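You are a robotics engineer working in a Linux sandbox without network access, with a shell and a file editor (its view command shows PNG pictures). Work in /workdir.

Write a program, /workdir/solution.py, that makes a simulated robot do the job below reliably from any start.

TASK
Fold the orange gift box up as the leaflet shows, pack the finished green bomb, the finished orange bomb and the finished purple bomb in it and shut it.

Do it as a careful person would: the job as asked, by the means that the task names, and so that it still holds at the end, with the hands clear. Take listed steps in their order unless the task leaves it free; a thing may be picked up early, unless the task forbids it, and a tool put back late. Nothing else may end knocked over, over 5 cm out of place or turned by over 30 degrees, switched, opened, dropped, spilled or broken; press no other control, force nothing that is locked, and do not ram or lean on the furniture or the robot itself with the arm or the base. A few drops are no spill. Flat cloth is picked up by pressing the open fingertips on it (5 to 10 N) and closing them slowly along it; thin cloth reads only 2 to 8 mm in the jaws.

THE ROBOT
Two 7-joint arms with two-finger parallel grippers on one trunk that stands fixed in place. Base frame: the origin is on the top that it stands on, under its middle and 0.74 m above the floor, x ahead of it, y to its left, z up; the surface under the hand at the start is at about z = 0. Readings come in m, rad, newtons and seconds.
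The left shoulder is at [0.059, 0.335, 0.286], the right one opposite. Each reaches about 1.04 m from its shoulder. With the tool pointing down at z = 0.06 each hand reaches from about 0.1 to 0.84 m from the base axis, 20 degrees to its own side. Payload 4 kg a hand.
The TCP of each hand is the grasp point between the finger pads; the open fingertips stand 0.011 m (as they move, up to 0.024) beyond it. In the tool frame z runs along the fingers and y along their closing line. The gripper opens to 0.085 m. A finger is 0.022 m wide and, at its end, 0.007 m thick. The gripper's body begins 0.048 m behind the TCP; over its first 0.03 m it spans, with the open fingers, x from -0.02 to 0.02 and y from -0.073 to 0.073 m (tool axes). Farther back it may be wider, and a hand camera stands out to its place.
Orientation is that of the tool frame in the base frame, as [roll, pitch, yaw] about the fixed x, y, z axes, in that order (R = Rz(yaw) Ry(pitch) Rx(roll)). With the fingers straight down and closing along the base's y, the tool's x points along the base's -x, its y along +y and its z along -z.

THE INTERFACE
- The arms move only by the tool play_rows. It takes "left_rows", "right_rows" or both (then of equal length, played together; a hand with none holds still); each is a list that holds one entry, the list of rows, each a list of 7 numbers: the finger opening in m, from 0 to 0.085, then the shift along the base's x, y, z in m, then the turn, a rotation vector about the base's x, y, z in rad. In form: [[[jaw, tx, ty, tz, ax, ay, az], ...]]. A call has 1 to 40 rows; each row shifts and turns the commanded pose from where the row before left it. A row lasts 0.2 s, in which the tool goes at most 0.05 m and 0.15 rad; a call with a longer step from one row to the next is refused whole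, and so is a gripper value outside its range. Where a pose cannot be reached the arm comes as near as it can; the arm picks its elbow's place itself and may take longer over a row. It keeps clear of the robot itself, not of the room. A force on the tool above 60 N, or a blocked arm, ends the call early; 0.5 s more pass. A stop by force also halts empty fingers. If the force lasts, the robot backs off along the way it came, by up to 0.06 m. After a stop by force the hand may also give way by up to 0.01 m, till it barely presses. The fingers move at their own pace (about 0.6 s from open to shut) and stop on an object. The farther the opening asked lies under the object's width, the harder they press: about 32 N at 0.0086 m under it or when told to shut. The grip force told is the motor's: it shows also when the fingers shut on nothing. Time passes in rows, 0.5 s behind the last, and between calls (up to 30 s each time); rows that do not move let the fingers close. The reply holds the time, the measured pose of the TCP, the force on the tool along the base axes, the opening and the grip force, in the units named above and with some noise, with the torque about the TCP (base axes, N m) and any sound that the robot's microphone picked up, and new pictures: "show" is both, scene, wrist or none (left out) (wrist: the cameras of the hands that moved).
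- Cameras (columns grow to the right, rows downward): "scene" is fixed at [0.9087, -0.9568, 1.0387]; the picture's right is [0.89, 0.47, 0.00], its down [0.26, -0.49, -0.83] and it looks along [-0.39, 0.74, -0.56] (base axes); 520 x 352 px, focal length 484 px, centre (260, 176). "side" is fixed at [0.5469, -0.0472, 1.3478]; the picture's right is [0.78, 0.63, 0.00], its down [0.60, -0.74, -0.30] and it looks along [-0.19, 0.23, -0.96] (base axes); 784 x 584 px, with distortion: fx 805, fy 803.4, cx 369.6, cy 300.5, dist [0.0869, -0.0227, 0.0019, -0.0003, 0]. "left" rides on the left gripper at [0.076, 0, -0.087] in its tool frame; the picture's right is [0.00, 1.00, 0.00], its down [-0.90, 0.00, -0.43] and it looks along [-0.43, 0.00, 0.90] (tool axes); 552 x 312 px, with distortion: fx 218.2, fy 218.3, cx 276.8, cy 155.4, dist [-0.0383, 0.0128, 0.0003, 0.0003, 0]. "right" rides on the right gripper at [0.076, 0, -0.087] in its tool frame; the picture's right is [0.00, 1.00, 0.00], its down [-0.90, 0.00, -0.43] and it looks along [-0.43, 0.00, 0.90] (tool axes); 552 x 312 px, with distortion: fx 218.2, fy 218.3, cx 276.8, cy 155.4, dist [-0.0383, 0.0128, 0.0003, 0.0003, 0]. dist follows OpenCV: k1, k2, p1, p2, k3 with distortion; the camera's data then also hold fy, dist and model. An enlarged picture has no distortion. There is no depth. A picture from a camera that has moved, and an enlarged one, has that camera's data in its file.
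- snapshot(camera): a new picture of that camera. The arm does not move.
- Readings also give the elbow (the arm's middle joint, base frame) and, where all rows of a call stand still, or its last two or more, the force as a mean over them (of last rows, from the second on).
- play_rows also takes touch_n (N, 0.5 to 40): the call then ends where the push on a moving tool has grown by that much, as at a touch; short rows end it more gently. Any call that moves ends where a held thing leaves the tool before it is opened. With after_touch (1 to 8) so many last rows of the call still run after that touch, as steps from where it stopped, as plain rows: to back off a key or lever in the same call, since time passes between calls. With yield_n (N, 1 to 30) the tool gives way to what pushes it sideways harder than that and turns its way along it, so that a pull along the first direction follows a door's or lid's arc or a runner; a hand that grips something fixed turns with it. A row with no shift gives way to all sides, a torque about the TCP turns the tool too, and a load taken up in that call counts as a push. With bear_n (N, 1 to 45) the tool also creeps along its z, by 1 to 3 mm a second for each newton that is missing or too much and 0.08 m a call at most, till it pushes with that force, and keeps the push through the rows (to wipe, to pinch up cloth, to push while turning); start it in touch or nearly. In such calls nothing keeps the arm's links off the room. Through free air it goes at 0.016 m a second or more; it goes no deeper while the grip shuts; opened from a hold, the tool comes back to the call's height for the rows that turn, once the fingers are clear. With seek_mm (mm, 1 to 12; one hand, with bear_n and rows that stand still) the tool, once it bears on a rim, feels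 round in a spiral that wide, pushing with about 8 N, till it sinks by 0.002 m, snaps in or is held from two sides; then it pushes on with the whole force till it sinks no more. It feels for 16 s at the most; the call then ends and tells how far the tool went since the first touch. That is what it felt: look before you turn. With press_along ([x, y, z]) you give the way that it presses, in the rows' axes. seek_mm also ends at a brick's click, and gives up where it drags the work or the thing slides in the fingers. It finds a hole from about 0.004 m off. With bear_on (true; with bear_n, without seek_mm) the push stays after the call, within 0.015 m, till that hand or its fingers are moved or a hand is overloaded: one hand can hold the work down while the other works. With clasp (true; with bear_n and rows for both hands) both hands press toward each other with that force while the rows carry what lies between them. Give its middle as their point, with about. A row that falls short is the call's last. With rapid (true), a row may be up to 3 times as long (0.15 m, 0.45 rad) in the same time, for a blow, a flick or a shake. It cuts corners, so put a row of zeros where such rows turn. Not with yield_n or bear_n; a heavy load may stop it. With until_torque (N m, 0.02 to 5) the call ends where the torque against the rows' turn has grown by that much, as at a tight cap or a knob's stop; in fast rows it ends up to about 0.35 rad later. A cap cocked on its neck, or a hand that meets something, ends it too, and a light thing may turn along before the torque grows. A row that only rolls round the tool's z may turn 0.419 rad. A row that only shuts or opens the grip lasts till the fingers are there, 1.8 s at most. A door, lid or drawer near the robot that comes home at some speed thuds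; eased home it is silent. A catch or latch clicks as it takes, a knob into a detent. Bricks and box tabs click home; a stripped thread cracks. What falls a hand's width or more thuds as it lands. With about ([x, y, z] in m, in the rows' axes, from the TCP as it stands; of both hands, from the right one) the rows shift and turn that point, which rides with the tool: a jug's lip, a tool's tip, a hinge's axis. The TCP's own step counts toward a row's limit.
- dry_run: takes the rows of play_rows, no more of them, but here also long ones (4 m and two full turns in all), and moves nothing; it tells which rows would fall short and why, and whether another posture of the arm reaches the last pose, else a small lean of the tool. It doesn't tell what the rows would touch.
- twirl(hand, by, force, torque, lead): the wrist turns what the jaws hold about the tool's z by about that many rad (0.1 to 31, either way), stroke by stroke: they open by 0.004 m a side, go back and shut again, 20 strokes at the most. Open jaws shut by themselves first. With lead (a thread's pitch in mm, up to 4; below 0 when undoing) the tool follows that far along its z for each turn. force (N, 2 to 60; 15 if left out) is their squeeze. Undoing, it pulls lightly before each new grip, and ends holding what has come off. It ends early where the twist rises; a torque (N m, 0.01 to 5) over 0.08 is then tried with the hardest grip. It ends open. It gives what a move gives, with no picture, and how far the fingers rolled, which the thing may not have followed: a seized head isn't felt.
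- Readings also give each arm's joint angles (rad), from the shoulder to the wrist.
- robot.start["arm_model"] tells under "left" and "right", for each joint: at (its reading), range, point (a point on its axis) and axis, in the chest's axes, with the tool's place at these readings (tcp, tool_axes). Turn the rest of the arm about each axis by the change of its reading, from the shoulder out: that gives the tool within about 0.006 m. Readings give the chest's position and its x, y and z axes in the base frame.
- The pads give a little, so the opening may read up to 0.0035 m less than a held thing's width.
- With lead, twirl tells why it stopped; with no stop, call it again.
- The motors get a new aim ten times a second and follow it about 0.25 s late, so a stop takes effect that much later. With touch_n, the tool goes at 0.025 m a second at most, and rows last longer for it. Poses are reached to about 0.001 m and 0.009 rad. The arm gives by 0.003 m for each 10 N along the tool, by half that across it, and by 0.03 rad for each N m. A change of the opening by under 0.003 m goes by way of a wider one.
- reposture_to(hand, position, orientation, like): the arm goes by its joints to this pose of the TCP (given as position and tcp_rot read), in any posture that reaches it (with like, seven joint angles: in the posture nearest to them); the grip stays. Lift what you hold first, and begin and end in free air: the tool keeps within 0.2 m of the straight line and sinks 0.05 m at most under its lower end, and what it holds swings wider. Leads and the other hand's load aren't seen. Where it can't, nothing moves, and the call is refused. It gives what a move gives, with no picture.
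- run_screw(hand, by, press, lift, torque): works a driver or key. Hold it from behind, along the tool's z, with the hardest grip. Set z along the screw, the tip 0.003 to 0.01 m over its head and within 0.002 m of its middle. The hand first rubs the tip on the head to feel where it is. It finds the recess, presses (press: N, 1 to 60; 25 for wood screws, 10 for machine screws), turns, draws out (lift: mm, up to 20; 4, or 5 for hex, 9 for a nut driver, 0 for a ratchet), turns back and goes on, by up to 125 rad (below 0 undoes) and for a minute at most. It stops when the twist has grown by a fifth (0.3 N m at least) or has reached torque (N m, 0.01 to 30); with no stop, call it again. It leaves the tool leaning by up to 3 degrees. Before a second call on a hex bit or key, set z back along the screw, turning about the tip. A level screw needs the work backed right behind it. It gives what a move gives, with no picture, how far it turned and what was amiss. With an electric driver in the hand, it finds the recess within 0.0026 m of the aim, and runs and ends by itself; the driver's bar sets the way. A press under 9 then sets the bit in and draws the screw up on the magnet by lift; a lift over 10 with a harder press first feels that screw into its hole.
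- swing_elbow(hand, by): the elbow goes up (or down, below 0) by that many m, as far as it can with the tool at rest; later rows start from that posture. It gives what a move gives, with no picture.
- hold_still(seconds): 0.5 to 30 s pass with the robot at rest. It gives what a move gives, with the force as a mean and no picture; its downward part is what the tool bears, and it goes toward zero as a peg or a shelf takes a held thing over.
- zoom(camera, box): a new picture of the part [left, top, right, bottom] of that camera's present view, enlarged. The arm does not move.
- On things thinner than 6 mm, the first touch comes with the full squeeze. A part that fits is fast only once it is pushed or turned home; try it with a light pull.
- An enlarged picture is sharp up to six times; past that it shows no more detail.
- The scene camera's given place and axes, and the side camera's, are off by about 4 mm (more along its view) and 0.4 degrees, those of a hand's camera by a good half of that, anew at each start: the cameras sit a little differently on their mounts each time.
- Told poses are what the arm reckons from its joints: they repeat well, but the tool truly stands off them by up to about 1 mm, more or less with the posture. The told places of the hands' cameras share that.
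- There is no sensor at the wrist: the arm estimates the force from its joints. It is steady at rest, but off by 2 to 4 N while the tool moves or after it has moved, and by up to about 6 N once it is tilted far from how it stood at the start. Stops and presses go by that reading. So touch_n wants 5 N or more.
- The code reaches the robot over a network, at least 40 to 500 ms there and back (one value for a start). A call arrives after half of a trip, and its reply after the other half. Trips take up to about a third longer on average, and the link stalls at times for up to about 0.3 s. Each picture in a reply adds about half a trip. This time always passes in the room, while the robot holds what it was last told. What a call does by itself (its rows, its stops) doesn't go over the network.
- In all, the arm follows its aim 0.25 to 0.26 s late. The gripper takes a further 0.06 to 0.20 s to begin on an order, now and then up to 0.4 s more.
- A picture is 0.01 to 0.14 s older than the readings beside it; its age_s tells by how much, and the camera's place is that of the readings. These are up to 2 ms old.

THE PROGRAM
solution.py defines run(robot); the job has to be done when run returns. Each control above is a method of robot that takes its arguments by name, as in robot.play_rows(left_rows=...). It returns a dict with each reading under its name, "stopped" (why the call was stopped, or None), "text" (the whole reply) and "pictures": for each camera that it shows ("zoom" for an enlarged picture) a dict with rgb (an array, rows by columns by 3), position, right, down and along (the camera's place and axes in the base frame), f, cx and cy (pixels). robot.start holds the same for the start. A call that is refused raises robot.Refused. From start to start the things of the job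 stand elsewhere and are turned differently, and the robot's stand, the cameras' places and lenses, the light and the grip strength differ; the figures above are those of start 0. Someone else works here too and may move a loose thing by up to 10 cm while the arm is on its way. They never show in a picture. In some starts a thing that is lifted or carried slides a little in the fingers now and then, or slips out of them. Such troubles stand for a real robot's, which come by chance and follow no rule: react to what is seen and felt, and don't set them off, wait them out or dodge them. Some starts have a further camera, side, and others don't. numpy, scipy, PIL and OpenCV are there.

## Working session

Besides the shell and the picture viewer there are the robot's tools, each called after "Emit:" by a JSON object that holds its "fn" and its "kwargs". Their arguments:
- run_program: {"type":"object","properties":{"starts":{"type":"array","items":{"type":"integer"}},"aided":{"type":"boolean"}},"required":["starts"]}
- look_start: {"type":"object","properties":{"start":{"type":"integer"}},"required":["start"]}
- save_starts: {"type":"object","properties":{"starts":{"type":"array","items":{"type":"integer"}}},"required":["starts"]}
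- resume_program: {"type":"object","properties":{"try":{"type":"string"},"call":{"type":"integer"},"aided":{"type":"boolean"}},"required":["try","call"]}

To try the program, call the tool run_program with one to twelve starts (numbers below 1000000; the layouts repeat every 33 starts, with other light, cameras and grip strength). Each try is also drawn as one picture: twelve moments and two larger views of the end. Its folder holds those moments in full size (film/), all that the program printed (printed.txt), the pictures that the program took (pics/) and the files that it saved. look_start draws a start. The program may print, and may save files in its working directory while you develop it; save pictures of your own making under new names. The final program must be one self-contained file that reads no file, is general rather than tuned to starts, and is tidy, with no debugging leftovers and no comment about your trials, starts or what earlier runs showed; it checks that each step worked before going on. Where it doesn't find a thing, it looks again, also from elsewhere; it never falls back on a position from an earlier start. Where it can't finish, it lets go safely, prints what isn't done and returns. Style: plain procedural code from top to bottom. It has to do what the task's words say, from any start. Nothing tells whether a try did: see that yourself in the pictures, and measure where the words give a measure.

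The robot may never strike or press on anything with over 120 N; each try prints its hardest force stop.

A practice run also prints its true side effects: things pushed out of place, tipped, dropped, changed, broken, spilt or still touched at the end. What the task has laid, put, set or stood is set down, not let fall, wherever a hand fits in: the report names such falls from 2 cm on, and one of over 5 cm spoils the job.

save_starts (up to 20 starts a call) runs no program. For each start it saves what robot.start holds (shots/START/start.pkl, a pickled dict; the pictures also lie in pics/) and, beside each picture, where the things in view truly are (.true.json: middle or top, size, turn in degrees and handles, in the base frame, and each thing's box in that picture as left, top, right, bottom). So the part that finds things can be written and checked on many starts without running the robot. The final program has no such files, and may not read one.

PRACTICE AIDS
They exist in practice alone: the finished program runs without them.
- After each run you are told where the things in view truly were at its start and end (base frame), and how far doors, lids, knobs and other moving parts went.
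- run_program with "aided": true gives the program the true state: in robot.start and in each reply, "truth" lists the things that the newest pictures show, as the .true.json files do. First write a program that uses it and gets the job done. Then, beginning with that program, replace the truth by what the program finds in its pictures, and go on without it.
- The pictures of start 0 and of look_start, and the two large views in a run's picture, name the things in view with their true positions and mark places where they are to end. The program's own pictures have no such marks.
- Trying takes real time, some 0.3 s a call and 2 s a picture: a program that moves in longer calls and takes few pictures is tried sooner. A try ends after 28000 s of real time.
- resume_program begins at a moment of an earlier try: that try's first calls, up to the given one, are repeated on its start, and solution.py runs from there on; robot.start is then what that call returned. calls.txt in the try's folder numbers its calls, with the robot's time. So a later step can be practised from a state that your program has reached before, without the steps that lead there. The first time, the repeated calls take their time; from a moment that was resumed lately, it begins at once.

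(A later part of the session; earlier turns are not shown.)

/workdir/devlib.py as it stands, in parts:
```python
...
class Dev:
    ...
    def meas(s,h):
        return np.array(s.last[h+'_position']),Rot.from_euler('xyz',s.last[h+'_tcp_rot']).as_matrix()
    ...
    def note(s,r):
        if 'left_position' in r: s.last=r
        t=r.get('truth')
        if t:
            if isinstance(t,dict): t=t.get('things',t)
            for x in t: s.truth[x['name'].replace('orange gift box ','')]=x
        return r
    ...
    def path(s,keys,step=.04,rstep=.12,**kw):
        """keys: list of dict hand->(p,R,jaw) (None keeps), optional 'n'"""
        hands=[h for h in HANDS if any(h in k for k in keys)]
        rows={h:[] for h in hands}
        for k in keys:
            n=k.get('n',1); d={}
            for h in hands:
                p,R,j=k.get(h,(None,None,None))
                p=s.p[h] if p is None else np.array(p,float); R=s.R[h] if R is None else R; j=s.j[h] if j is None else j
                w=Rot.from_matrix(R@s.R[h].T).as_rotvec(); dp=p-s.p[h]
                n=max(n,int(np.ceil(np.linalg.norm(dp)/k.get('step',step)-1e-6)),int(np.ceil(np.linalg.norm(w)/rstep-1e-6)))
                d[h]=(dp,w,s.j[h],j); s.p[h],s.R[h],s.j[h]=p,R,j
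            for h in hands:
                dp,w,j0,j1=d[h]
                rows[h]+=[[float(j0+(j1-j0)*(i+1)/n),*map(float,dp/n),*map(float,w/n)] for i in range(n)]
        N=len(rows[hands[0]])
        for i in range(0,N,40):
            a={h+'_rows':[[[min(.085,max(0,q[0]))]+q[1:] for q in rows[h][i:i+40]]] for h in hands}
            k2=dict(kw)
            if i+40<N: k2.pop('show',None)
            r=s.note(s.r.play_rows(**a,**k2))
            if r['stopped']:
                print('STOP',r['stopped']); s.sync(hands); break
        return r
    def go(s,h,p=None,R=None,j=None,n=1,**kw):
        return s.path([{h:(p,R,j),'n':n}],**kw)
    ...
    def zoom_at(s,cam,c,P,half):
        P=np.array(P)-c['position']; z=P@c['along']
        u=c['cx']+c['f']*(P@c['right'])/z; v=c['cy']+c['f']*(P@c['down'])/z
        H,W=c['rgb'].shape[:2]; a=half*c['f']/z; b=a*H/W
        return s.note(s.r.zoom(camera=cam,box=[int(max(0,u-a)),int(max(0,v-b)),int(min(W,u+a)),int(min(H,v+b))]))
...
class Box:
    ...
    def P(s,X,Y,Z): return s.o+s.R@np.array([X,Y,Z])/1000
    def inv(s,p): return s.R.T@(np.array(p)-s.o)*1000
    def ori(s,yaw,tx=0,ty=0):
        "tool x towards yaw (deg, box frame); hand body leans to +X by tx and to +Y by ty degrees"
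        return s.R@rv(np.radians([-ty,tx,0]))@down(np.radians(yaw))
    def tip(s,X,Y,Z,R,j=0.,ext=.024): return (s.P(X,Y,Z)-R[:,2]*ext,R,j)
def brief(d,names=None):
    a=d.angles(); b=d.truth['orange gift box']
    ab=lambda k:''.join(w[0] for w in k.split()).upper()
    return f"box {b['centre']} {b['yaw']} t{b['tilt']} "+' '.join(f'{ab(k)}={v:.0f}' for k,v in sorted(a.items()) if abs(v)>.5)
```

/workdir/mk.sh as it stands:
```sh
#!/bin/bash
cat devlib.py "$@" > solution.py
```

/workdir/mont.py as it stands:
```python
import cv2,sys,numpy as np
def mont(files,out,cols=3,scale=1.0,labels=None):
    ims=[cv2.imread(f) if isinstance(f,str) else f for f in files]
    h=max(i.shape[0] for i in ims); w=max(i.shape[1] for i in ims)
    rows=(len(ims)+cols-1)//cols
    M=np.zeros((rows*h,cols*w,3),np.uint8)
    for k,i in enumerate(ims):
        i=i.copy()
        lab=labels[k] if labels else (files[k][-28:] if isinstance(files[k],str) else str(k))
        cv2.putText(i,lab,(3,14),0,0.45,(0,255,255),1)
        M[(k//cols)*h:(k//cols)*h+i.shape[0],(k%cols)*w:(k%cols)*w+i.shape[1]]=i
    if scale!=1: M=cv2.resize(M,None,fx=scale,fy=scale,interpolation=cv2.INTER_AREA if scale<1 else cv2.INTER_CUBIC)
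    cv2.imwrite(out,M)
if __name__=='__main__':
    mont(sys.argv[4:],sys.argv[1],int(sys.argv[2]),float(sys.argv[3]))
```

```bash
cd /workdir; cat > e2.py <<'E'
def run(robot):
    d=Dev(robot); b=Box(.344,-.185,np.radians(91))
    tp=lambda h:b.inv(d.meas(h)[0]+d.meas(h)[1][:,2]*.024).round(1)
    def rep(t,h='right'): print(t,tp(h),'cmd',b.inv(d.p[h]+d.R[h][:,2]*.024).round(1),d.last[h+'_contact_force'],brief(d))
    cs=robot.start['pictures']['scene']
    RL=b.ori(0,10,10); RR=b.ori(90,-0,-10)
    X=-30
    d.path([{'left':b.tip(X+30,30,150,RL),'right':b.tip(X,-135,150,RR)},{'left':b.tip(X+10,30,15,RL),'right':b.tip(X,-135,15,RR)}])
    d.path([{'left':b.tip(X+10,30,-10,RL),'step':.002}],touch_n=6); rep('touchL','left')
    d.go('left',d.p['left']-[0,0,.005],n=3); rep('press','left')
    d.path([{'right':b.tip(X,-135,-10,RR),'step':.002}],touch_n=6); rep('touchR')
    z0=tp('right')[2]
    d.path([{'right':b.tip(X,-135,z0+3,RR)},{'right':b.tip(X,-133,z0+.3,RR),'n':2}]); rep('hover')
    for y in (-131,-130,-129,-128):
        d.path([{'right':b.tip(X,y,z0+.3,RR),'n':2}]); rep('push')
    for a in (3,6,10,15,20,25,30,40):
        r=66; d.path([{'right':b.tip(X,-51-11-r*np.cos(np.radians(a)),z0+.3+r*np.sin(np.radians(a)),RR),'n':2}]); rep(f'arc{a}')
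        if a in (10,30): d.zoom_at('scene',cs,b.P(-30,-80,30),.15); rep('pic')
E
./mk.sh e2.py;  python3 mont.py v/a.png 2 1.3 runs/005_start7/pics/*zoom.png
```

```text
(no output)
```

View /workdir/v/a.png

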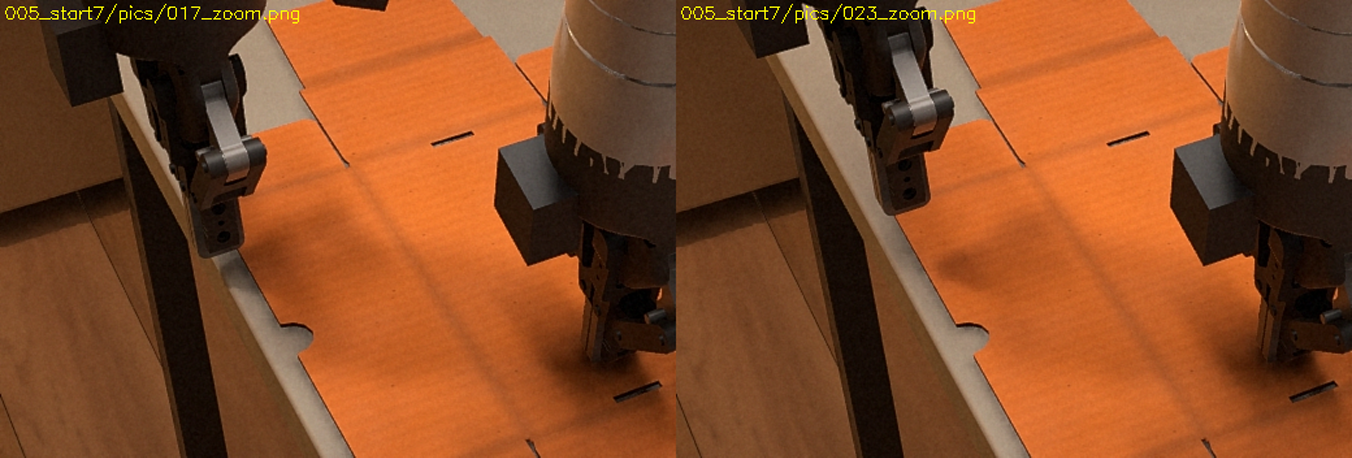

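Emit:
{"fn": "run_program", "kwargs": {"starts": [7], "aided": true}}

```text
start 7: the program ran to its end; ended at 23 s after 19 calls; force stops 0; side effects: giftbox is still touched; picture: runs/006_start7/film.png
truly, at the start (base frame, m): orange gift box middle [0.344, -0.185, 0.001], turned 91.0 degrees; finished green bomb middle [0.198, 0.213, 0.038], turned -178.0 degrees; orange gift box inside top [0.34, -0.185, 0.003], turned 91.0 degrees; finished orange bomb middle [0.185, 0.124, 0.038], turned 160.0 degrees; finished purple bomb middle [0.173, 0.035, 0.038], turned 177.0 degrees; orange gift box front wall middle [0.429, -0.184, 0.001], turned to 0.0 degrees (shut 90.0, open 0.0); orange gift box left front ear middle [0.429, -0.311, 0.001], turned to -0.0 degrees (shut 90.0, open 0.0); orange gift box left outer wall middle [0.346, -0.327, 0.001], turned to -0.0 degrees (shut 90.0, open 0.0); orange gift box back wall middle [0.258, -0.187, 0.001], turned to -0.0 degrees (shut 90.0, open 0.0); orange gift box right front ear middle [0.426, -0.057, 0.001], turned to -0.0 degrees (shut 90.0, open 0.0); orange gift box left wall top middle [0.346, -0.364, 0.001], turned to -0.0 degrees (shut 90.0, open 0.0); orange gift box left back ear middle [0.262, -0.313, 0.001], turned to 0.0 degrees (shut 90.0, open 0.0); orange gift box right outer wall middle [0.342, -0.044, 0.001], turned to -0.0 degrees (shut 90.0, open 0.0); orange gift box right inner wall middle [0.341, 0.029, 0.001], turned to -0.0 degrees (shut 90.0, open 0.0); orange gift box left inner wall middle [0.347, -0.4, 0.001], turned to -0.0 degrees (shut 90.0, open 0.0); orange gift box right wall top middle [0.341, -0.007, 0.001], turned to -0.0 degrees (shut 90.0, open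 0.0)
truly, at the end (base frame, m): orange gift box middle [0.342, -0.186, 0.001], turned 91.0 degrees; finished green bomb middle [0.198, 0.213, 0.038], turned -178.0 degrees; orange gift box inside top [0.338, -0.186, 0.003], turned 91.0 degrees; finished orange bomb middle [0.185, 0.124, 0.038], turned 160.0 degrees; finished purple bomb middle [0.173, 0.035, 0.038], turned 177.0 degrees; orange gift box back wall middle [0.257, -0.187, 0.001], turned to 0.0 degrees (shut 90.0, open 0.0); orange gift box front wall middle [0.428, -0.185, 0.002], turned to 1.0 degrees (shut 90.0, open 0.0); orange gift box left front ear middle [0.428, -0.311, 0.002], turned to 0.0 degrees (shut 90.0, open 0.0); orange gift box left back ear middle [0.26, -0.314, 0.001], turned to 0.0 degrees (shut 90.0, open 0.0); orange gift box left outer wall middle [0.344, -0.327, 0.001], turned to 0.0 degrees (shut 90.0, open 0.0); orange gift box lid middle [0.173, -0.188, 0.001], turned to -0.0 degrees (shut 90.0, open 0.0); orange gift box right back ear middle [0.257, -0.06, 0.001], turned to 0.0 degrees (shut 90.0, open 0.0); orange gift box right outer wall middle [0.341, -0.044, 0.001], turned to 0.0 degrees (shut 90.0, open 0.0); orange gift box left wall top middle [0.345, -0.364, 0.001], turned to -0.0 degrees (shut 90.0, open 0.0); orange gift box right front ear middle [0.425, -0.058, 0.002], turned to -0.0 degrees (shut 90.0, open 0.0); orange gift box left lid wing middle [0.174, -0.31, 0.001], turned to 0.0 degrees (shut 90.0, open 0.0)
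truly, parts that move: orange gift box front wall turns from 90 (shut) to 0 (open) degrees: 0 at the start, 0 to 1 on the way, 1 at the end; orange gift box left front ear turns from 90 (shut) to 0 (open) degrees: -0 at the start, -0 to -0 on the way, 0 at the end; orange gift box left outer wall turns from 90 (shut) to 0 (open) degrees: -0 at the start, -0 to -0 on the way, 0 at the end; orange gift box back wall turns from 90 (shut) to 0 (open) degrees: -0 at the start, -0 to -0 on the way, 0 at the end; orange gift box right front ear turns from 90 (shut) to 0 (open) degrees: -0 at the start, -0 to -0 on the way, -0 at the end; orange gift box left wall top turns from 90 (shut) to 0 (open) degrees: -0 at the start, -0 to -0 on the way, -0 at the end; orange gift box left back ear turns from 90 (shut) to 0 (open) degrees: 0 at the start, 0 to 0 on the way, 0 at the end; orange gift box right outer wall turns from 90 (shut) to 0 (open) degrees: -0 at the start, -0 to -0 on the way, 0 at the end
STOP stopped in row 8 (left hand): the force on the tool changed by as much as was asked; the commanded pose now lies on the row's line, as far along as the tool got
touchL [-20.3  29.4   5.2] cmd [-20.3  29.4   5.2] [-1.2, 0.8, 5.5] box [0.344, -0.186, 0.001] 91.0 t0 
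press [-20.3  29.2   4.5] cmd [-20.3  29.4   0.2] [-1.2, 3.9, 13.3] box [0.344, -0.186, 0.001] 91.0 t0 
STOP stopped in row 12 (right hand): the force on the tool changed by as much as was asked; the commanded pose now lies on the row's line, as far along as the tool got
touchR [ -30.2 -134.4   -1.2] cmd [ -30.2 -134.4   -1.2] [0.1, -0.6, 1.9] box [0.344, -0.186, 0.001] 91.0 t0 
hover [ -29.7 -133.8   -0.9] cmd [ -30.  -133.    -0.9] [1.6, -1.4, 2.3] box [0.344, -0.186, 0.001] 91.0 t0 
push [ -29.6 -131.4   -0.7] cmd [ -30.  -131.    -0.9] [2.3, -0.8, 1.5] box [0.344, -0.186, 0.001] 91.0 t0 
push [ -29.6 -130.    -0.5] cmd [ -30.  -130.    -0.9] [1.4, -0.7, 3.0] box [0.344, -0.186, 0.001] 91.0 t0 
push [ -29.6 -130.    -0.5] cmd [ -30.  -129.    -0.9] [3.2, -1.6, 2.6] box [0.344, -0.186, 0.001] 91.0 t0 
push [ -29.6 -129.8   -0.4] cmd [ -30.  -128.    -0.9] [4.1, -0.5, 2.1] box [0.344, -0.186, 0.001] 91.0 t0 
arc3 [ -29.5 -127.4    1.9] cmd [ -30.  -127.9    2.6] [1.1, -1.8, 0.0] box [0.342, -0.186, 0.001] 91.0 t0 FW=1
arc6 [ -29.9 -127.8    5.4] cmd [ -30.  -127.6    6. ] [-1.5, -0.6, -0.7] box [0.342, -0.186, 0.001] 91.0 t0 FW=1
arc10 [ -30.  -127.7   10. ] cmd [ -30.  -127.    10.6] [-0.7, -0.7, -2.1] box [0.342, -0.186, 0.001] 91.0 t0 FW=1
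pic [ -30.  -127.7   10. ] cmd [ -30.  -127.    10.6] [-0.7, -0.7, -2.1] box [0.342, -0.186, 0.001] 91.0 t0 FW=1
arc15 [ -30.2 -126.5   16.5] cmd [ -30.  -125.8   16.2] [-0.1, 0.9, -1.6] box [0.342, -0.186, 0.001] 91.0 t0 FW=1
arc20 [ -29.8 -124.2   21.1] cmd [ -30.  -124.    21.7] [0.3, 0.0, -1.4] box [0.342, -0.186, 0.001] 91.0 t0 FW=1
arc25 [ -29.9 -121.9   27.3] cmd [ -30.  -121.8   27. ] [0.4, -1.0, -1.6] box [0.342, -0.186, 0.001] 91.0 t0 FW=1
arc30 [ -29.9 -119.8   32. ] cmd [ -30.  -119.2   32.1] [0.5, -1.0, -0.8] box [0.342, -0.186, 0.001] 91.0 t0 FW=1
pic [ -29.9 -119.8   32. ] cmd [ -30.  -119.2   32.1] [0.5, -1.0, -0.8] box [0.342, -0.186, 0.001] 91.0 t0 FW=1
arc40 [ -29.5 -113.5   41. ] cmd [ -30.  -112.6   41.5] [1.1, 0.5, -0.7] box [0.342, -0.186, 0.001] 91.0 t0 FW=1
```

```bash
cd /workdir; cat >> devlib.py <<'E'
import builtins
_log=open('log.txt','w')
def print(*a,**k):
    builtins.print(*a,**k,file=_log); _log.flush()
E
sed -i "s/print('STOP',r\['stopped'\])/print('STOP',r['stopped'][:70])/" devlib.py
cat > e2.py <<'E'
def run(robot):
    d=Dev(robot); b=Box(.344,-.1855,np.radians(91))
    tp=lambda h:b.inv(d.meas(h)[0]+d.meas(h)[1][:,2]*.024).round(1)
    def rep(t,h='right'): print(t,tp(h),'cmd',b.inv(d.p[h]+d.R[h][:,2]*.024).round(1),d.last[h+'_contact_force'],brief(d))
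    cs=robot.start['pictures']['scene']
    RL=b.ori(0,10,20); RR=b.ori(90,-0,0)
    X=-30
    d.path([{'left':b.tip(X+30,35,150,RL),'right':b.tip(X,-135,150,RR)},{'left':b.tip(X,35,15,RL),'right':b.tip(X,-135,15,RR)}])
    d.path([{'left':b.tip(X,35,-10,RL),'step':.002}],touch_n=6); rep('touchL','left')
    d.go('left',d.p['left']-[0,0,.009],n=3); rep('press','left')
    d.path([{'right':b.tip(X,-135,-10,RR),'step':.002}],touch_n=6); rep('touchR')
    z0=tp('right')[2]
    d.path([{'right':b.tip(X,-135,z0+3,RR)},{'right':b.tip(X,-133,z0+.3,RR),'n':2}]); rep('hover')
    for y in (-130,-128):
        d.path([{'right':b.tip(X,y,z0+.3,RR),'n':2}]); rep('push')
    for a in (3,6,10,15,20,25,30,35,40):
        r=65.5-a*.05; d.path([{'right':b.tip(X,-51-11-r*np.cos(np.radians(a)),z0+.3+r*np.sin(np.radians(a))*.9,RR),'n':2}]); rep(f'arc{a}')
        if a in (10,30): d.zoom_at('scene',cs,b.P(-30,-80,30),.15); rep('pic')
    # slide under
    y0=-51-11-r*np.cos(np.radians(40))
    for y in (-105,-100,-95,-90,-85):
        d.path([{'right':b.tip(X,y,35,RR),'n':2}]); rep('in')
    for y in (-85,-75,-65,-62):
        d.path([{'right':b.tip(X,y,35,RR),'n':2}]); rep('in')
        d.path([{'right':b.tip(X,-135,35,RR),'n':6}]); rep(' out')
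    d.zoom_at('scene',cs,b.P(-30,-80,30),.15)
    d.note(robot.hold_still(seconds=20)); rep('wait')
E
./mk.sh e2.py
```

```text
(no output)
```

Emit:
{"fn": "run_program", "kwargs": {"starts": [7], "aided": true}}

```text
start 7: the program ran to its end; ended at 60 s after 33 calls; force stops 0; side effects: giftbox is still touched; picture: runs/007_start7/film.png
truly, at the start (base frame, m): orange gift box middle [0.344, -0.185, 0.001], turned 91.0 degrees; finished green bomb middle [0.198, 0.213, 0.038], turned -178.0 degrees; orange gift box inside top [0.34, -0.185, 0.003], turned 91.0 degrees; finished orange bomb middle [0.185, 0.124, 0.038], turned 160.0 degrees; finished purple bomb middle [0.173, 0.035, 0.038], turned 177.0 degrees; orange gift box front wall middle [0.429, -0.184, 0.001], turned to 0.0 degrees (shut 90.0, open 0.0); orange gift box left front ear middle [0.429, -0.311, 0.001], turned to -0.0 degrees (shut 90.0, open 0.0); orange gift box left outer wall middle [0.346, -0.327, 0.001], turned to -0.0 degrees (shut 90.0, open 0.0); orange gift box back wall middle [0.258, -0.187, 0.001], turned to -0.0 degrees (shut 90.0, open 0.0); orange gift box right front ear middle [0.426, -0.057, 0.001], turned to -0.0 degrees (shut 90.0, open 0.0); orange gift box left wall top middle [0.346, -0.364, 0.001], turned to -0.0 degrees (shut 90.0, open 0.0); orange gift box left back ear middle [0.262, -0.313, 0.001], turned to 0.0 degrees (shut 90.0, open 0.0); orange gift box right outer wall middle [0.342, -0.044, 0.001], turned to -0.0 degrees (shut 90.0, open 0.0); orange gift box right inner wall middle [0.341, 0.029, 0.001], turned to -0.0 degrees (shut 90.0, open 0.0); orange gift box left inner wall middle [0.347, -0.4, 0.001],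 turned to -0.0 degrees (shut 90.0, open 0.0); orange gift box right wall top middle [0.341, -0.007, 0.001], turned to -0.0 degrees (shut 90.0, open 0.0)
truly, at the end (base frame, m): orange gift box middle [0.334, -0.186, 0.001], turned 91.0 degrees; finished green bomb middle [0.198, 0.213, 0.038], turned -178.0 degrees; orange gift box inside top [0.33, -0.186, 0.003], turned 91.0 degrees; finished orange bomb middle [0.185, 0.124, 0.038], turned 160.0 degrees; finished purple bomb middle [0.173, 0.035, 0.038], turned 177.0 degrees; orange gift box back wall middle [0.248, -0.188, 0.001], turned to 0.0 degrees (shut 90.0, open 0.0); orange gift box front wall middle [0.419, -0.185, 0.001], turned to -0.0 degrees (shut 90.0, open 0.0); orange gift box left back ear middle [0.252, -0.314, 0.001], turned to 0.1 degrees (shut 90.0, open 0.0); orange gift box left outer wall middle [0.336, -0.328, 0.001], turned to 0.1 degrees (shut 90.0, open 0.0); orange gift box left front ear middle [0.419, -0.312, 0.001], turned to 0.0 degrees (shut 90.0, open 0.0); orange gift box lid middle [0.164, -0.189, 0.001], turned to 0.2 degrees (shut 90.0, open 0.0); orange gift box left wall top middle [0.336, -0.365, 0.001], turned to -0.0 degrees (shut 90.0, open 0.0); orange gift box right back ear middle [0.248, -0.061, 0.001], turned to 0.1 degrees (shut 90.0, open 0.0); orange gift box left lid wing middle [0.166, -0.311, 0.001], turned to 0.0 degrees (shut 90.0, open 0.0); orange gift box right outer wall middle [0.332, -0.045, 0.001], turned to 0.0 degrees (shut 90.0, open 0.0); orange gift box right front ear middle [0.416, -0.058, 0.001], turned to 0.0 degrees (shut 90.0, open 0.0)
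truly, parts that move: orange gift box front wall turns from 90 (shut) to 0 (open) degrees: 0 at the start, 0 to 12.2 on the way, -0 at the end; orange gift box left front ear turns from 90 (shut) to 0 (open) degrees: -0 at the start, -0 to -0 on the way, 0 at the end; orange gift box left outer wall turns from 90 (shut) to 0 (open) degrees: -0 at the start, -0 to 0.2 on the way, 0.1 at the end; orange gift box back wall turns from 90 (shut) to 0 (open) degrees: -0 at the start, -0 to 7.4 on the way, 0 at the end; orange gift box right front ear turns from 90 (shut) to 0 (open) degrees: -0 at the start, -0 to -0 on the way, 0 at the end; orange gift box left wall top turns from 90 (shut) to 0 (open) degrees: -0 at the start, -0 to -0 on the way, -0 at the end; orange gift box left back ear turns from 90 (shut) to 0 (open) degrees: 0 at the start, 0 to 0.1 on the way, 0.1 at the end; orange gift box right outer wall turns from 90 (shut) to 0 (open) degrees: -0 at the start, -0 to 0.1 on the way, 0 at the end
```

```bash
cd /workdir; cat > last.sh <<'E'
#!/bin/bash
r=$(ls -d runs/* | tail -1); echo $r; cat $r/log.txt $r/*/log.txt 2>/dev/null | cut -c1-${W:-220}
ls $r/pics/*.png | grep -v /000_ > /tmp/pl; [ -s /tmp/pl ] && python3 mont.py v/a.png ${1:-3} ${2:-1} $(cat /tmp/pl)
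E
chmod +x last.sh; ./last.sh
```

```text
runs/007_start7
STOP stopped in row 7 (left hand): the force on the tool changed by as much
touchL [-29.1  34.8   5.8] cmd [-29.1  34.8   5.8] [-0.2, 0.7, 5.2] box [0.344, -0.185, 0.001] 91.0 t0 
press [-29.3  34.6   4.6] cmd [-29.1  34.8  -3.2] [-2.3, 4.3, 17.3] box [0.344, -0.186, 0.001] 91.0 t0 
STOP stopped in row 11 (right hand): the force on the tool changed by as mu
touchR [ -29.5 -134.2   -0.4] cmd [ -29.5 -134.2   -0.4] [0.1, -0.6, 1.8] box [0.344, -0.186, 0.001] 91.0 t0 
hover [ -29.9 -133.9   -0.2] cmd [ -30.  -133.    -0.1] [0.5, -1.2, 1.3] box [0.344, -0.186, 0.001] 91.0 t0 
push [ -29.9 -130.2   -0.3] cmd [ -30.  -130.    -0.1] [1.5, -0.1, 1.4] box [0.344, -0.186, 0.001] 91.0 t0 
push [ -30.3 -129.4    0. ] cmd [ -30.  -128.    -0.1] [3.8, -0.9, -0.2] box [0.343, -0.186, 0.001] 91.0 t0 
arc3 [ -30.5 -127.7    2.6] cmd [ -30.  -127.3    3. ] [3.1, 0.0, -1.3] box [0.341, -0.186, 0.001] 91.0 t0 FW=1
arc6 [ -29.8 -127.4    5.9] cmd [ -30.  -126.8    6. ] [2.3, -0.7, -1.9] box [0.341, -0.186, 0.002] 91.0 t1 BW=1 FW=2
arc10 [ -29.7 -126.9    9.4] cmd [ -30.  -126.    10.1] [2.1, -1.2, -1.4] box [0.341, -0.186, 0.003] 91.0 t2 BW=2 FW=2
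pic [ -29.7 -126.9    9.4] cmd [ -30.  -126.    10.1] [2.1, -1.2, -1.4] box [0.341, -0.186, 0.003] 91.0 t2 BW=2 FW=2
arc15 [ -30.6 -126.    14.8] cmd [ -30.  -124.5   15. ] [3.9, -0.7, -2.2] box [0.34, -0.186, 0.004] 91.0 t3 BW=3 FW=4
arc20 [ -29.9 -124.8   19.9] cmd [ -30.  -122.6   19.8] [4.7, -1.3, -3.0] box [0.34, -0.186, 0.005] 91.0 t4 BW=4 FW=5
arc25 [ -29.9 -123.3   24.8] cmd [ -30.  -120.2   24.3] [5.5, -0.2, -2.6] box [0.339, -0.186, 0.006] 91.0 t5 BW=6 FW=6
arc30 [ -29.7 -120.8   29.5] cmd [ -30.  -117.4   28.7] [5.5, -1.1, -1.6] box [0.337, -0.186, 0.007] 91.0 t6 BW=6 FW=8
pic [ -29.7 -120.8   29.5] cmd [ -30.  -117.4   28.7] [5.5, -1.1, -1.6] box [0.337, -0.186, 0.007] 91.0 t6 BW=6 FW=8
arc35 [ -30.2 -118.4   34.2] cmd [ -30.  -114.2   32.8] [7.1, -1.8, -1.0] box [0.336, -0.187, 0.008] 91.0 t7 BW=7 FW=10
arc40 [ -30.3 -114.6   37.8] cmd [ -30.  -110.6   36.6] [6.1, -0.2, -1.0] box [0.333, -0.187, 0.008] 91.0 t7 BW=7 FW=12
in [ -29.7 -104.7   35.1] cmd [ -30. -105.   35.] [0.8, 0.2, 0.5] box [0.334, -0.186, 0.001] 91.0 t0 
in [ -29.8 -100.    35.2] cmd [ -30. -100.   35.] [0.4, -0.7, 0.8] box [0.334, -0.186, 0.001] 91.0 t0 
in [-29.2 -95.   35.1] cmd [-30. -95.  35.] [0.2, -0.2, -0.5] box [0.334, -0.186, 0.001] 91.0 t0 
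in [-29.4 -89.9  35. ] cmd [-30. -90.  35.] [-0.6, -0.8, -1.1] box [0.334, -0.186, 0.001] 91.0 t0 
in [-28.5 -85.4  34.9] cmd [-30. -85.  35.] [0.2, -1.3, -1.1] box [0.334, -0.186, 0.001] 91.0 t0 
in [-28.6 -85.4  34.9] cmd [-30. -85.  35.] [0.4, -1.5, -1.0] box [0.334, -0.186, 0.001] 91.0 t0 
 out [ -29.4 -135.3   35.3] cmd [ -30. -135.   35.] [-0.5, -1.2, -0.2] box [0.334, -0.186, 0.001] 91.0 t0 
in [-29.7 -75.   35.3] cmd [-30. -75.  35.] [0.5, -1.6, -0.5] box [0.334, -0.186, 0.001] 91.0 t0 
 out [ -29.5 -134.4   35.1] cmd [ -30. -135.   35.] [-1.7, -0.8, 0.3] box [0.334, -0.186, 0.001] 91.0 t0 
in [-30.  -65.1  34.9] cmd [-30. -65.  35.] [-0.9, 0.4, -0.9] box [0.334, -0.186, 0.001] 91.0 t0 
 out [ -29.9 -134.8   34.8] cmd [ -30. -135.   35.] [-0.5, -0.5, 0.5] box [0.334, -0.186, 0.001] 91.0 t0 
in [-29.3 -61.9  35.5] cmd [-30. -62.  35.] [1.1, 0.5, 0.5] box [0.334, -0.186, 0.001] 91.0 t0 
 out [ -28.9 -135.6   34.8] cmd [ -30. -135.   35.] [-2.0, -1.2, -0.1] box [0.334, -0.186, 0.001] 91.0 t0 
wait [ -29.2 -135.5   34.9] cmd [ -30. -135.   35.] [-1.6, -2.1, -0.2] box [0.334, -0.186, 0.001] 91.0 t0 
```

```bash
cd /workdir; cat > e2.py <<'E'
def run(robot):
    d=Dev(robot); b=Box(.344,-.1855,np.radians(91))
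    tp=lambda h:b.inv(d.meas(h)[0]+d.meas(h)[1][:,2]*.024).round(1)
    def rep(t,h='right'): print(t,tp(h),'cmd',b.inv(d.p[h]+d.R[h][:,2]*.024).round(1),d.last[h+'_contact_force'],brief(d))
    cs=robot.start['pictures']['scene']
    RL=b.ori(0,15,20); RR=b.ori(90,-0,0)
    X=-30
    d.path([{'left':b.tip(X+30,35,150,RL),'right':b.tip(X,-135,150,RR)},{'left':b.tip(X+10,0,15,RL),'right':b.tip(X,-135,15,RR)}])
    d.path([{'left':b.tip(X+10,0,-10,RL),'step':.002}],touch_n=6); rep('touchL','left')
    d.go('left',d.p['left']-[0,0,.012],n=3); rep('press','left')
    d.path([{'right':b.tip(X,-135,-10,RR),'step':.002}],touch_n=6); rep('touchR')
    z0=tp('right')[2]
    d.path([{'right':b.tip(X,-135,z0+3,RR)},{'right':b.tip(X,-133,z0+.3,RR),'n':2},{'right':b.tip(X,-128,z0+.3,RR),'n':2}]); rep('push')
    for a in (5,10,15,20,25,30,35,40,45,50):
        r=65.5-a*.03; d.path([{'right':b.tip(X,-51-11-r*np.cos(np.radians(a)),z0+.3+r*np.sin(np.radians(a))*.95,RR),'n':2}]); rep(f'arc{a}')
    d.zoom_at('scene',cs,b.P(-30,-80,30),.15); rep('pic'); rep('L','left')
    RR=b.ori(90,-15,-15)
    for y in (-100,-90):
        d.path([{'right':b.tip(X,y,40,RR),'n':2}]); rep('in')
    X=-80
    d.path([{'right':b.tip(X,y,40,RR),'n':2}]); rep('side')
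    for y in (-85,-75,-62,-50,-40,-30):
        d.path([{'right':b.tip(X,y,40,RR),'n':4}]); rep('in')
        d.path([{'right':b.tip(X,-135,40,RR),'n':10}]); rep(' out')
    d.zoom_at('scene',cs,b.P(-30,-80,30),.15)
    d.note(robot.hold_still(seconds=20)); rep('wait')
E
./mk.sh e2.py
```

```text
(no output)
```

Emit:
{"fn": "run_program", "kwargs": {"starts": [7], "aided": true}}

```text
start 7: the program ran to its end; ended at 70 s after 33 calls; force stops 0; side effects: giftbox is still touched; picture: runs/008_start7/film.png
truly, at the start (base frame, m): orange gift box middle [0.344, -0.185, 0.001], turned 91.0 degrees; finished green bomb middle [0.198, 0.213, 0.038], turned -178.0 degrees; orange gift box inside top [0.34, -0.185, 0.003], turned 91.0 degrees; finished orange bomb middle [0.185, 0.124, 0.038], turned 160.0 degrees; finished purple bomb middle [0.173, 0.035, 0.038], turned 177.0 degrees; orange gift box front wall middle [0.429, -0.184, 0.001], turned to 0.0 degrees (shut 90.0, open 0.0); orange gift box left front ear middle [0.429, -0.311, 0.001], turned to -0.0 degrees (shut 90.0, open 0.0); orange gift box left outer wall middle [0.346, -0.327, 0.001], turned to -0.0 degrees (shut 90.0, open 0.0); orange gift box back wall middle [0.258, -0.187, 0.001], turned to -0.0 degrees (shut 90.0, open 0.0); orange gift box right front ear middle [0.426, -0.057, 0.001], turned to -0.0 degrees (shut 90.0, open 0.0); orange gift box left wall top middle [0.346, -0.364, 0.001], turned to -0.0 degrees (shut 90.0, open 0.0); orange gift box left back ear middle [0.262, -0.313, 0.001], turned to 0.0 degrees (shut 90.0, open 0.0); orange gift box right outer wall middle [0.342, -0.044, 0.001], turned to -0.0 degrees (shut 90.0, open 0.0);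 orange gift box right inner wall middle [0.341, 0.029, 0.001], turned to -0.0 degrees (shut 90.0, open 0.0); orange gift box left inner wall middle [0.347, -0.4, 0.001], turned to -0.0 degrees (shut 90.0, open 0.0); orange gift box right wall top middle [0.341, -0.007, 0.001], turned to -0.0 degrees (shut 90.0, open 0.0)
truly, at the end (base frame, m): orange gift box middle [0.341, -0.186, 0.001], turned 91.0 degrees; finished green bomb middle [0.198, 0.213, 0.038], turned -178.0 degrees; orange gift box inside top [0.337, -0.186, 0.003], turned 91.0 degrees; finished orange bomb middle [0.185, 0.124, 0.038], turned 160.0 degrees; finished purple bomb middle [0.173, 0.035, 0.038], turned 177.0 degrees; orange gift box back wall middle [0.256, -0.187, 0.001], turned to 0.0 degrees (shut 90.0, open 0.0); orange gift box front wall middle [0.427, -0.185, 0.002], turned to 0.9 degrees (shut 90.0, open 0.0); orange gift box left front ear middle [0.427, -0.312, 0.002], turned to 0.0 degrees (shut 90.0, open 0.0); orange gift box left outer wall middle [0.343, -0.328, 0.001], turned to 0.0 degrees (shut 90.0, open 0.0); orange gift box left back ear middle [0.259, -0.314, 0.001], turned to 0.0 degrees (shut 90.0, open 0.0); orange gift box right outer wall middle [0.34, -0.044, 0.001], turned to 0.0 degrees (shut 90.0, open 0.0); orange gift box right back ear middle [0.256, -0.06, 0.001], turned to 0.0 degrees (shut 90.0, open 0.0); orange gift box lid middle [0.172, -0.188, 0.001], turned to -0.0 degrees (shut 90.0, open 0.0); orange gift box left wall top middle [0.344, -0.365, 0.001], turned to 0.0 degrees (shut 90.0, open 0.0); orange gift box right front ear middle [0.424, -0.058, 0.002], turned to 0.0 degrees (shut 90.0, open 0.0); orange gift box right wall top middle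 [0.339, -0.007, 0.001], turned to -0.0 degrees (shut 90.0, open 0.0)
truly, parts that move: orange gift box front wall turns from 90 (shut) to 0 (open) degrees: 0 at the start, 0 to 2.8 on the way, 0.9 at the end; orange gift box left front ear turns from 90 (shut) to 0 (open) degrees: -0 at the start, -0 to -0 on the way, 0 at the end; orange gift box left outer wall turns from 90 (shut) to 0 (open) degrees: -0 at the start, -0 to -0 on the way, 0 at the end; orange gift box back wall turns from 90 (shut) to 0 (open) degrees: -0 at the start, -0 to -0 on the way, 0 at the end; orange gift box right front ear turns from 90 (shut) to 0 (open) degrees: -0 at the start, -0 to -0 on the way, 0 at the end; orange gift box left wall top turns from 90 (shut) to 0 (open) degrees: -0 at the start, -0 to -0 on the way, 0 at the end; orange gift box left back ear turns from 90 (shut) to 0 (open) degrees: 0 at the start, 0 to 0 on the way, 0 at the end; orange gift box right outer wall turns from 90 (shut) to 0 (open) degrees: -0 at the start, -0 to -0 on the way, 0 at the end
```

```bash
cd /workdir; ./last.sh 2 1.2
```

```text
runs/008_start7
STOP stopped in row 8 (left hand): the force on the tool changed by as much
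touchL [-20.2   0.2   6.8] cmd [-20.2   0.2   6.8] [-0.4, 0.9, 5.1] box [0.344, -0.185, 0.001] 91.0 t0 
press [-20.5  -0.1   5.6] cmd [-20.2   0.2  -5.2] [-4.0, 4.5, 21.5] box [0.344, -0.186, 0.001] 91.0 t0 
STOP stopped in row 11 (right hand): the force on the tool changed by as mu
touchR [ -29.4 -134.2   -0.4] cmd [ -29.4 -134.2   -0.4] [-0.4, -0.2, 1.9] box [0.344, -0.186, 0.001] 91.0 t0 
push [ -30.3 -129.1    0. ] cmd [ -30.  -128.    -0.1] [4.0, -0.1, 0.3] box [0.343, -0.186, 0.001] 91.0 t0 
arc5 [ -29.3 -127.5    5.1] cmd [ -30.  -127.1    5.3] [2.3, -0.4, -0.9] box [0.341, -0.186, 0.001] 91.0 t0 FW=3
arc10 [ -29.3 -125.9   10.6] cmd [ -30.  -126.2   10.7] [1.3, -2.0, -1.4] box [0.341, -0.186, 0.001] 91.0 t0 FW=1
arc15 [ -30.  -125.3   15.9] cmd [ -30.  -124.8   15.9] [-0.3, -0.2, -1.9] box [0.341, -0.186, 0.001] 91.0 t0 FW=1
arc20 [ -29.7 -123.1   21.2] cmd [ -30. -123.   21.] [0.0, -0.8, -1.1] box [0.341, -0.186, 0.001] 91.0 t0 FW=1
arc25 [ -29.8 -120.5   25.8] cmd [ -30.  -120.7   25.9] [-1.2, 0.0, -0.3] box [0.341, -0.186, 0.001] 91.0 t0 FW=1
arc30 [ -29.6 -118.2   30.7] cmd [ -30.  -117.9   30.6] [0.7, 0.0, -1.8] box [0.341, -0.186, 0.001] 91.0 t0 FW=1
arc35 [ -29.6 -115.3   34.5] cmd [ -30.  -114.8   35. ] [1.1, -0.1, -2.2] box [0.341, -0.186, 0.001] 91.0 t0 FW=1
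arc40 [ -29.6 -110.9   39. ] cmd [ -30.  -111.3   39.2] [1.0, -0.7, -1.0] box [0.341, -0.186, 0.001] 91.0 t0 FW=1
arc45 [ -29.2 -107.7   43.1] cmd [ -30.  -107.4   43. ] [0.0, -1.6, -1.8] box [0.341, -0.186, 0.001] 91.0 t0 FW=1
arc50 [ -29.5 -103.7   46.5] cmd [ -30.  -103.1   46.5] [-0.1, -1.3, -0.4] box [0.341, -0.186, 0.001] 91.0 t0 FW=1
pic [ -29.5 -103.7   46.5] cmd [ -30.  -103.1   46.5] [-0.1, -1.3, -0.4] box [0.341, -0.186, 0.001] 91.0 t0 FW=1
L [-20.6   0.1   6.4] cmd [-20.2   0.2  -5.2] [-1.2, -1.3, 6.7] box [0.341, -0.186, 0.001] 91.0 t0 FW=1
in [ -29.3 -100.6   40.3] cmd [ -30. -100.   40.] [0.2, 1.0, 1.4] box [0.341, -0.186, 0.001] 91.0 t0 FW=1
in [-29.6 -90.   39.7] cmd [-30. -90.  40.] [0.0, -0.3, 1.3] box [0.341, -0.186, 0.001] 91.0 t0 FW=1
side [-79.8 -90.   39.6] cmd [-80. -90.  40.] [-0.7, 2.1, 0.1] box [0.341, -0.186, 0.001] 91.0 t0 FW=1
in [-79.3 -85.   39.7] cmd [-80. -85.  40.] [-1.2, 1.1, -0.4] box [0.341, -0.186, 0.001] 91.0 t0 FW=1
 out [ -78.8 -134.7   39.6] cmd [ -80. -135.   40.] [-1.8, -0.4, 0.9] box [0.341, -0.186, 0.001] 91.0 t0 FW=1
in [-79.3 -75.5  40.1] cmd [-80. -75.  40.] [0.0, 0.0, 0.2] box [0.341, -0.186, 0.001] 91.0 t0 FW=1
 out [ -79.3 -135.3   39.5] cmd [ -80. -135.   40.] [-1.3, -0.3, 1.0] box [0.341, -0.186, 0.001] 91.0 t0 FW=1
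in [-79.5 -62.4  40.2] cmd [-80. -62.  40.] [0.2, -0.1, 0.4] box [0.341, -0.186, 0.001] 91.0 t0 FW=1
 out [ -79.6 -135.4   39.8] cmd [ -80. -135.   40.] [-1.0, -0.2, 0.5] box [0.341, -0.186, 0.001] 91.0 t0 FW=1
in [-80.1 -50.6  39.6] cmd [-80. -50.  40.] [1.1, -0.6, 0.6] box [0.341, -0.186, 0.001] 91.0 t0 FW=1
 out [ -79.6 -135.4   39.6] cmd [ -80. -135.   40.] [-2.0, 0.2, -0.6] box [0.341, -0.186, 0.001] 91.0 t0 FW=1
in [-80.3 -40.9  40.7] cmd [-80. -40.  40.] [0.3, 0.4, 0.7] box [0.341, -0.186, 0.001] 91.0 t0 FW=1
 out [ -79.8 -136.    39.5] cmd [ -80. -135.   40.] [-0.9, -1.2, 0.2] box [0.341, -0.186, 0.001] 91.0 t0 FW=1
in [-80.7 -31.3  39.9] cmd [-80. -30.  40.] [-0.4, -1.0, -0.4] box [0.341, -0.186, 0.001] 91.0 t0 FW=1
 out [ -79.7 -135.9   39.3] cmd [ -80. -135.   40.] [-1.1, 0.1, 0.7] box [0.341, -0.186, 0.001] 91.0 t0 FW=1
wait [ -79.6 -136.1   39.7] cmd [ -80. -135.   40.] [-0.5, -0.2, 0.5] box [0.341, -0.186, 0.001] 91.0 t0 FW=1
```

```bash
cd /workdir; python3 - <<'E'
s=open('e2.py').read()
s=s.replace("d.go('left',d.p['left']-[0,0,.012],n=3); rep('press','left')","d.note(robot.play_rows(left_rows=[[[0]*7]*6],bear_n=25,bear_on=True,press_along=[0,0,-1])); rep('press','left')")
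s=s.replace("d.last[h+'_contact_force'],brief(d))","d.last[h+'_contact_force'],'LF',d.last['left_contact_force'],brief(d))")
open('e2.py','w').write(s)
E
./mk.sh e2.py
```

```text
(no output)
```

Emit:
{"fn": "run_program", "kwargs": {"starts": [7], "aided": true}}

```text
start 7: the program ran to its end; ended at 71 s after 33 calls; force stops 0; side effects: giftbox is still touched; picture: runs/009_start7/film.png
truly, at the start (base frame, m): orange gift box middle [0.344, -0.185, 0.001], turned 91.0 degrees; finished green bomb middle [0.198, 0.213, 0.038], turned -178.0 degrees; orange gift box inside top [0.34, -0.185, 0.003], turned 91.0 degrees; finished orange bomb middle [0.185, 0.124, 0.038], turned 160.0 degrees; finished purple bomb middle [0.173, 0.035, 0.038], turned 177.0 degrees; orange gift box front wall middle [0.429, -0.184, 0.001], turned to 0.0 degrees (shut 90.0, open 0.0); orange gift box left front ear middle [0.429, -0.311, 0.001], turned to -0.0 degrees (shut 90.0, open 0.0); orange gift box left outer wall middle [0.346, -0.327, 0.001], turned to -0.0 degrees (shut 90.0, open 0.0); orange gift box back wall middle [0.258, -0.187, 0.001], turned to -0.0 degrees (shut 90.0, open 0.0); orange gift box right front ear middle [0.426, -0.057, 0.001], turned to -0.0 degrees (shut 90.0, open 0.0); orange gift box left wall top middle [0.346, -0.364, 0.001], turned to -0.0 degrees (shut 90.0, open 0.0); orange gift box left back ear middle [0.262, -0.313, 0.001], turned to 0.0 degrees (shut 90.0, open 0.0); orange gift box right outer wall middle [0.342, -0.044, 0.001], turned to -0.0 degrees (shut 90.0, open 0.0); orange gift box right inner wall middle [0.341, 0.029, 0.001], turned to -0.0 degrees (shut 90.0, open 0.0); orange gift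 box left inner wall middle [0.347, -0.4, 0.001], turned to -0.0 degrees (shut 90.0, open 0.0); orange gift box right wall top middle [0.341, -0.007, 0.001], turned to -0.0 degrees (shut 90.0, open 0.0)
truly, at the end (base frame, m): orange gift box middle [0.345, -0.187, 0.001], turned 91.0 degrees; finished green bomb middle [0.198, 0.213, 0.038], turned -178.0 degrees; orange gift box inside top [0.341, -0.187, 0.003], turned 91.0 degrees; finished orange bomb middle [0.185, 0.124, 0.038], turned 160.0 degrees; finished purple bomb middle [0.173, 0.035, 0.038], turned 177.0 degrees; orange gift box back wall middle [0.259, -0.188, 0.001], turned to 0.0 degrees (shut 90.0, open 0.0); orange gift box left front ear middle [0.431, -0.313, 0.001], turned to 0.0 degrees (shut 90.0, open 0.0); orange gift box front wall middle [0.43, -0.186, 0.001], turned to 0.1 degrees (shut 90.0, open 0.0); orange gift box left outer wall middle [0.347, -0.329, 0.001], turned to 0.0 degrees (shut 90.0, open 0.0); orange gift box left back ear middle [0.263, -0.315, 0.001], turned to 0.0 degrees (shut 90.0, open 0.0); orange gift box right outer wall middle [0.343, -0.046, 0.001], turned to 0.0 degrees (shut 90.0, open 0.0); orange gift box right back ear middle [0.259, -0.062, 0.001], turned to 0.0 degrees (shut 90.0, open 0.0); orange gift box lid middle [0.175, -0.19, 0.001], turned to -0.0 degrees (shut 90.0, open 0.0); orange gift box left wall top middle [0.347, -0.366, 0.001], turned to -0.0 degrees (shut 90.0, open 0.0); orange gift box right front ear middle [0.427, -0.059, 0.001], turned to 0.0 degrees (shut 90.0, open 0.0); orange gift box right wall top middle [0.343, -0.009, 0.001], turned to -0.0 degrees (shut 90.0, open 0.0)
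truly, parts that move: orange gift box front wall turns from 90 (shut) to 0 (open) degrees: 0 at the start, 0 to 9.2 on the way, 0.1 at the end; orange gift box left front ear turns from 90 (shut) to 0 (open) degrees: -0 at the start, -0 to -0 on the way, 0 at the end; orange gift box left outer wall turns from 90 (shut) to 0 (open) degrees: -0 at the start, -0 to -0 on the way, 0 at the end; orange gift box back wall turns from 90 (shut) to 0 (open) degrees: -0 at the start, -0 to -0 on the way, 0 at the end; orange gift box right front ear turns from 90 (shut) to 0 (open) degrees: -0 at the start, -0 to -0 on the way, 0 at the end; orange gift box left wall top turns from 90 (shut) to 0 (open) degrees: -0 at the start, -0 to -0 on the way, -0 at the end; orange gift box left back ear turns from 90 (shut) to 0 (open) degrees: 0 at the start, 0 to 0 on the way, 0 at the end; orange gift box right outer wall turns from 90 (shut) to 0 (open) degrees: -0 at the start, -0 to -0 on the way, 0 at the end
```

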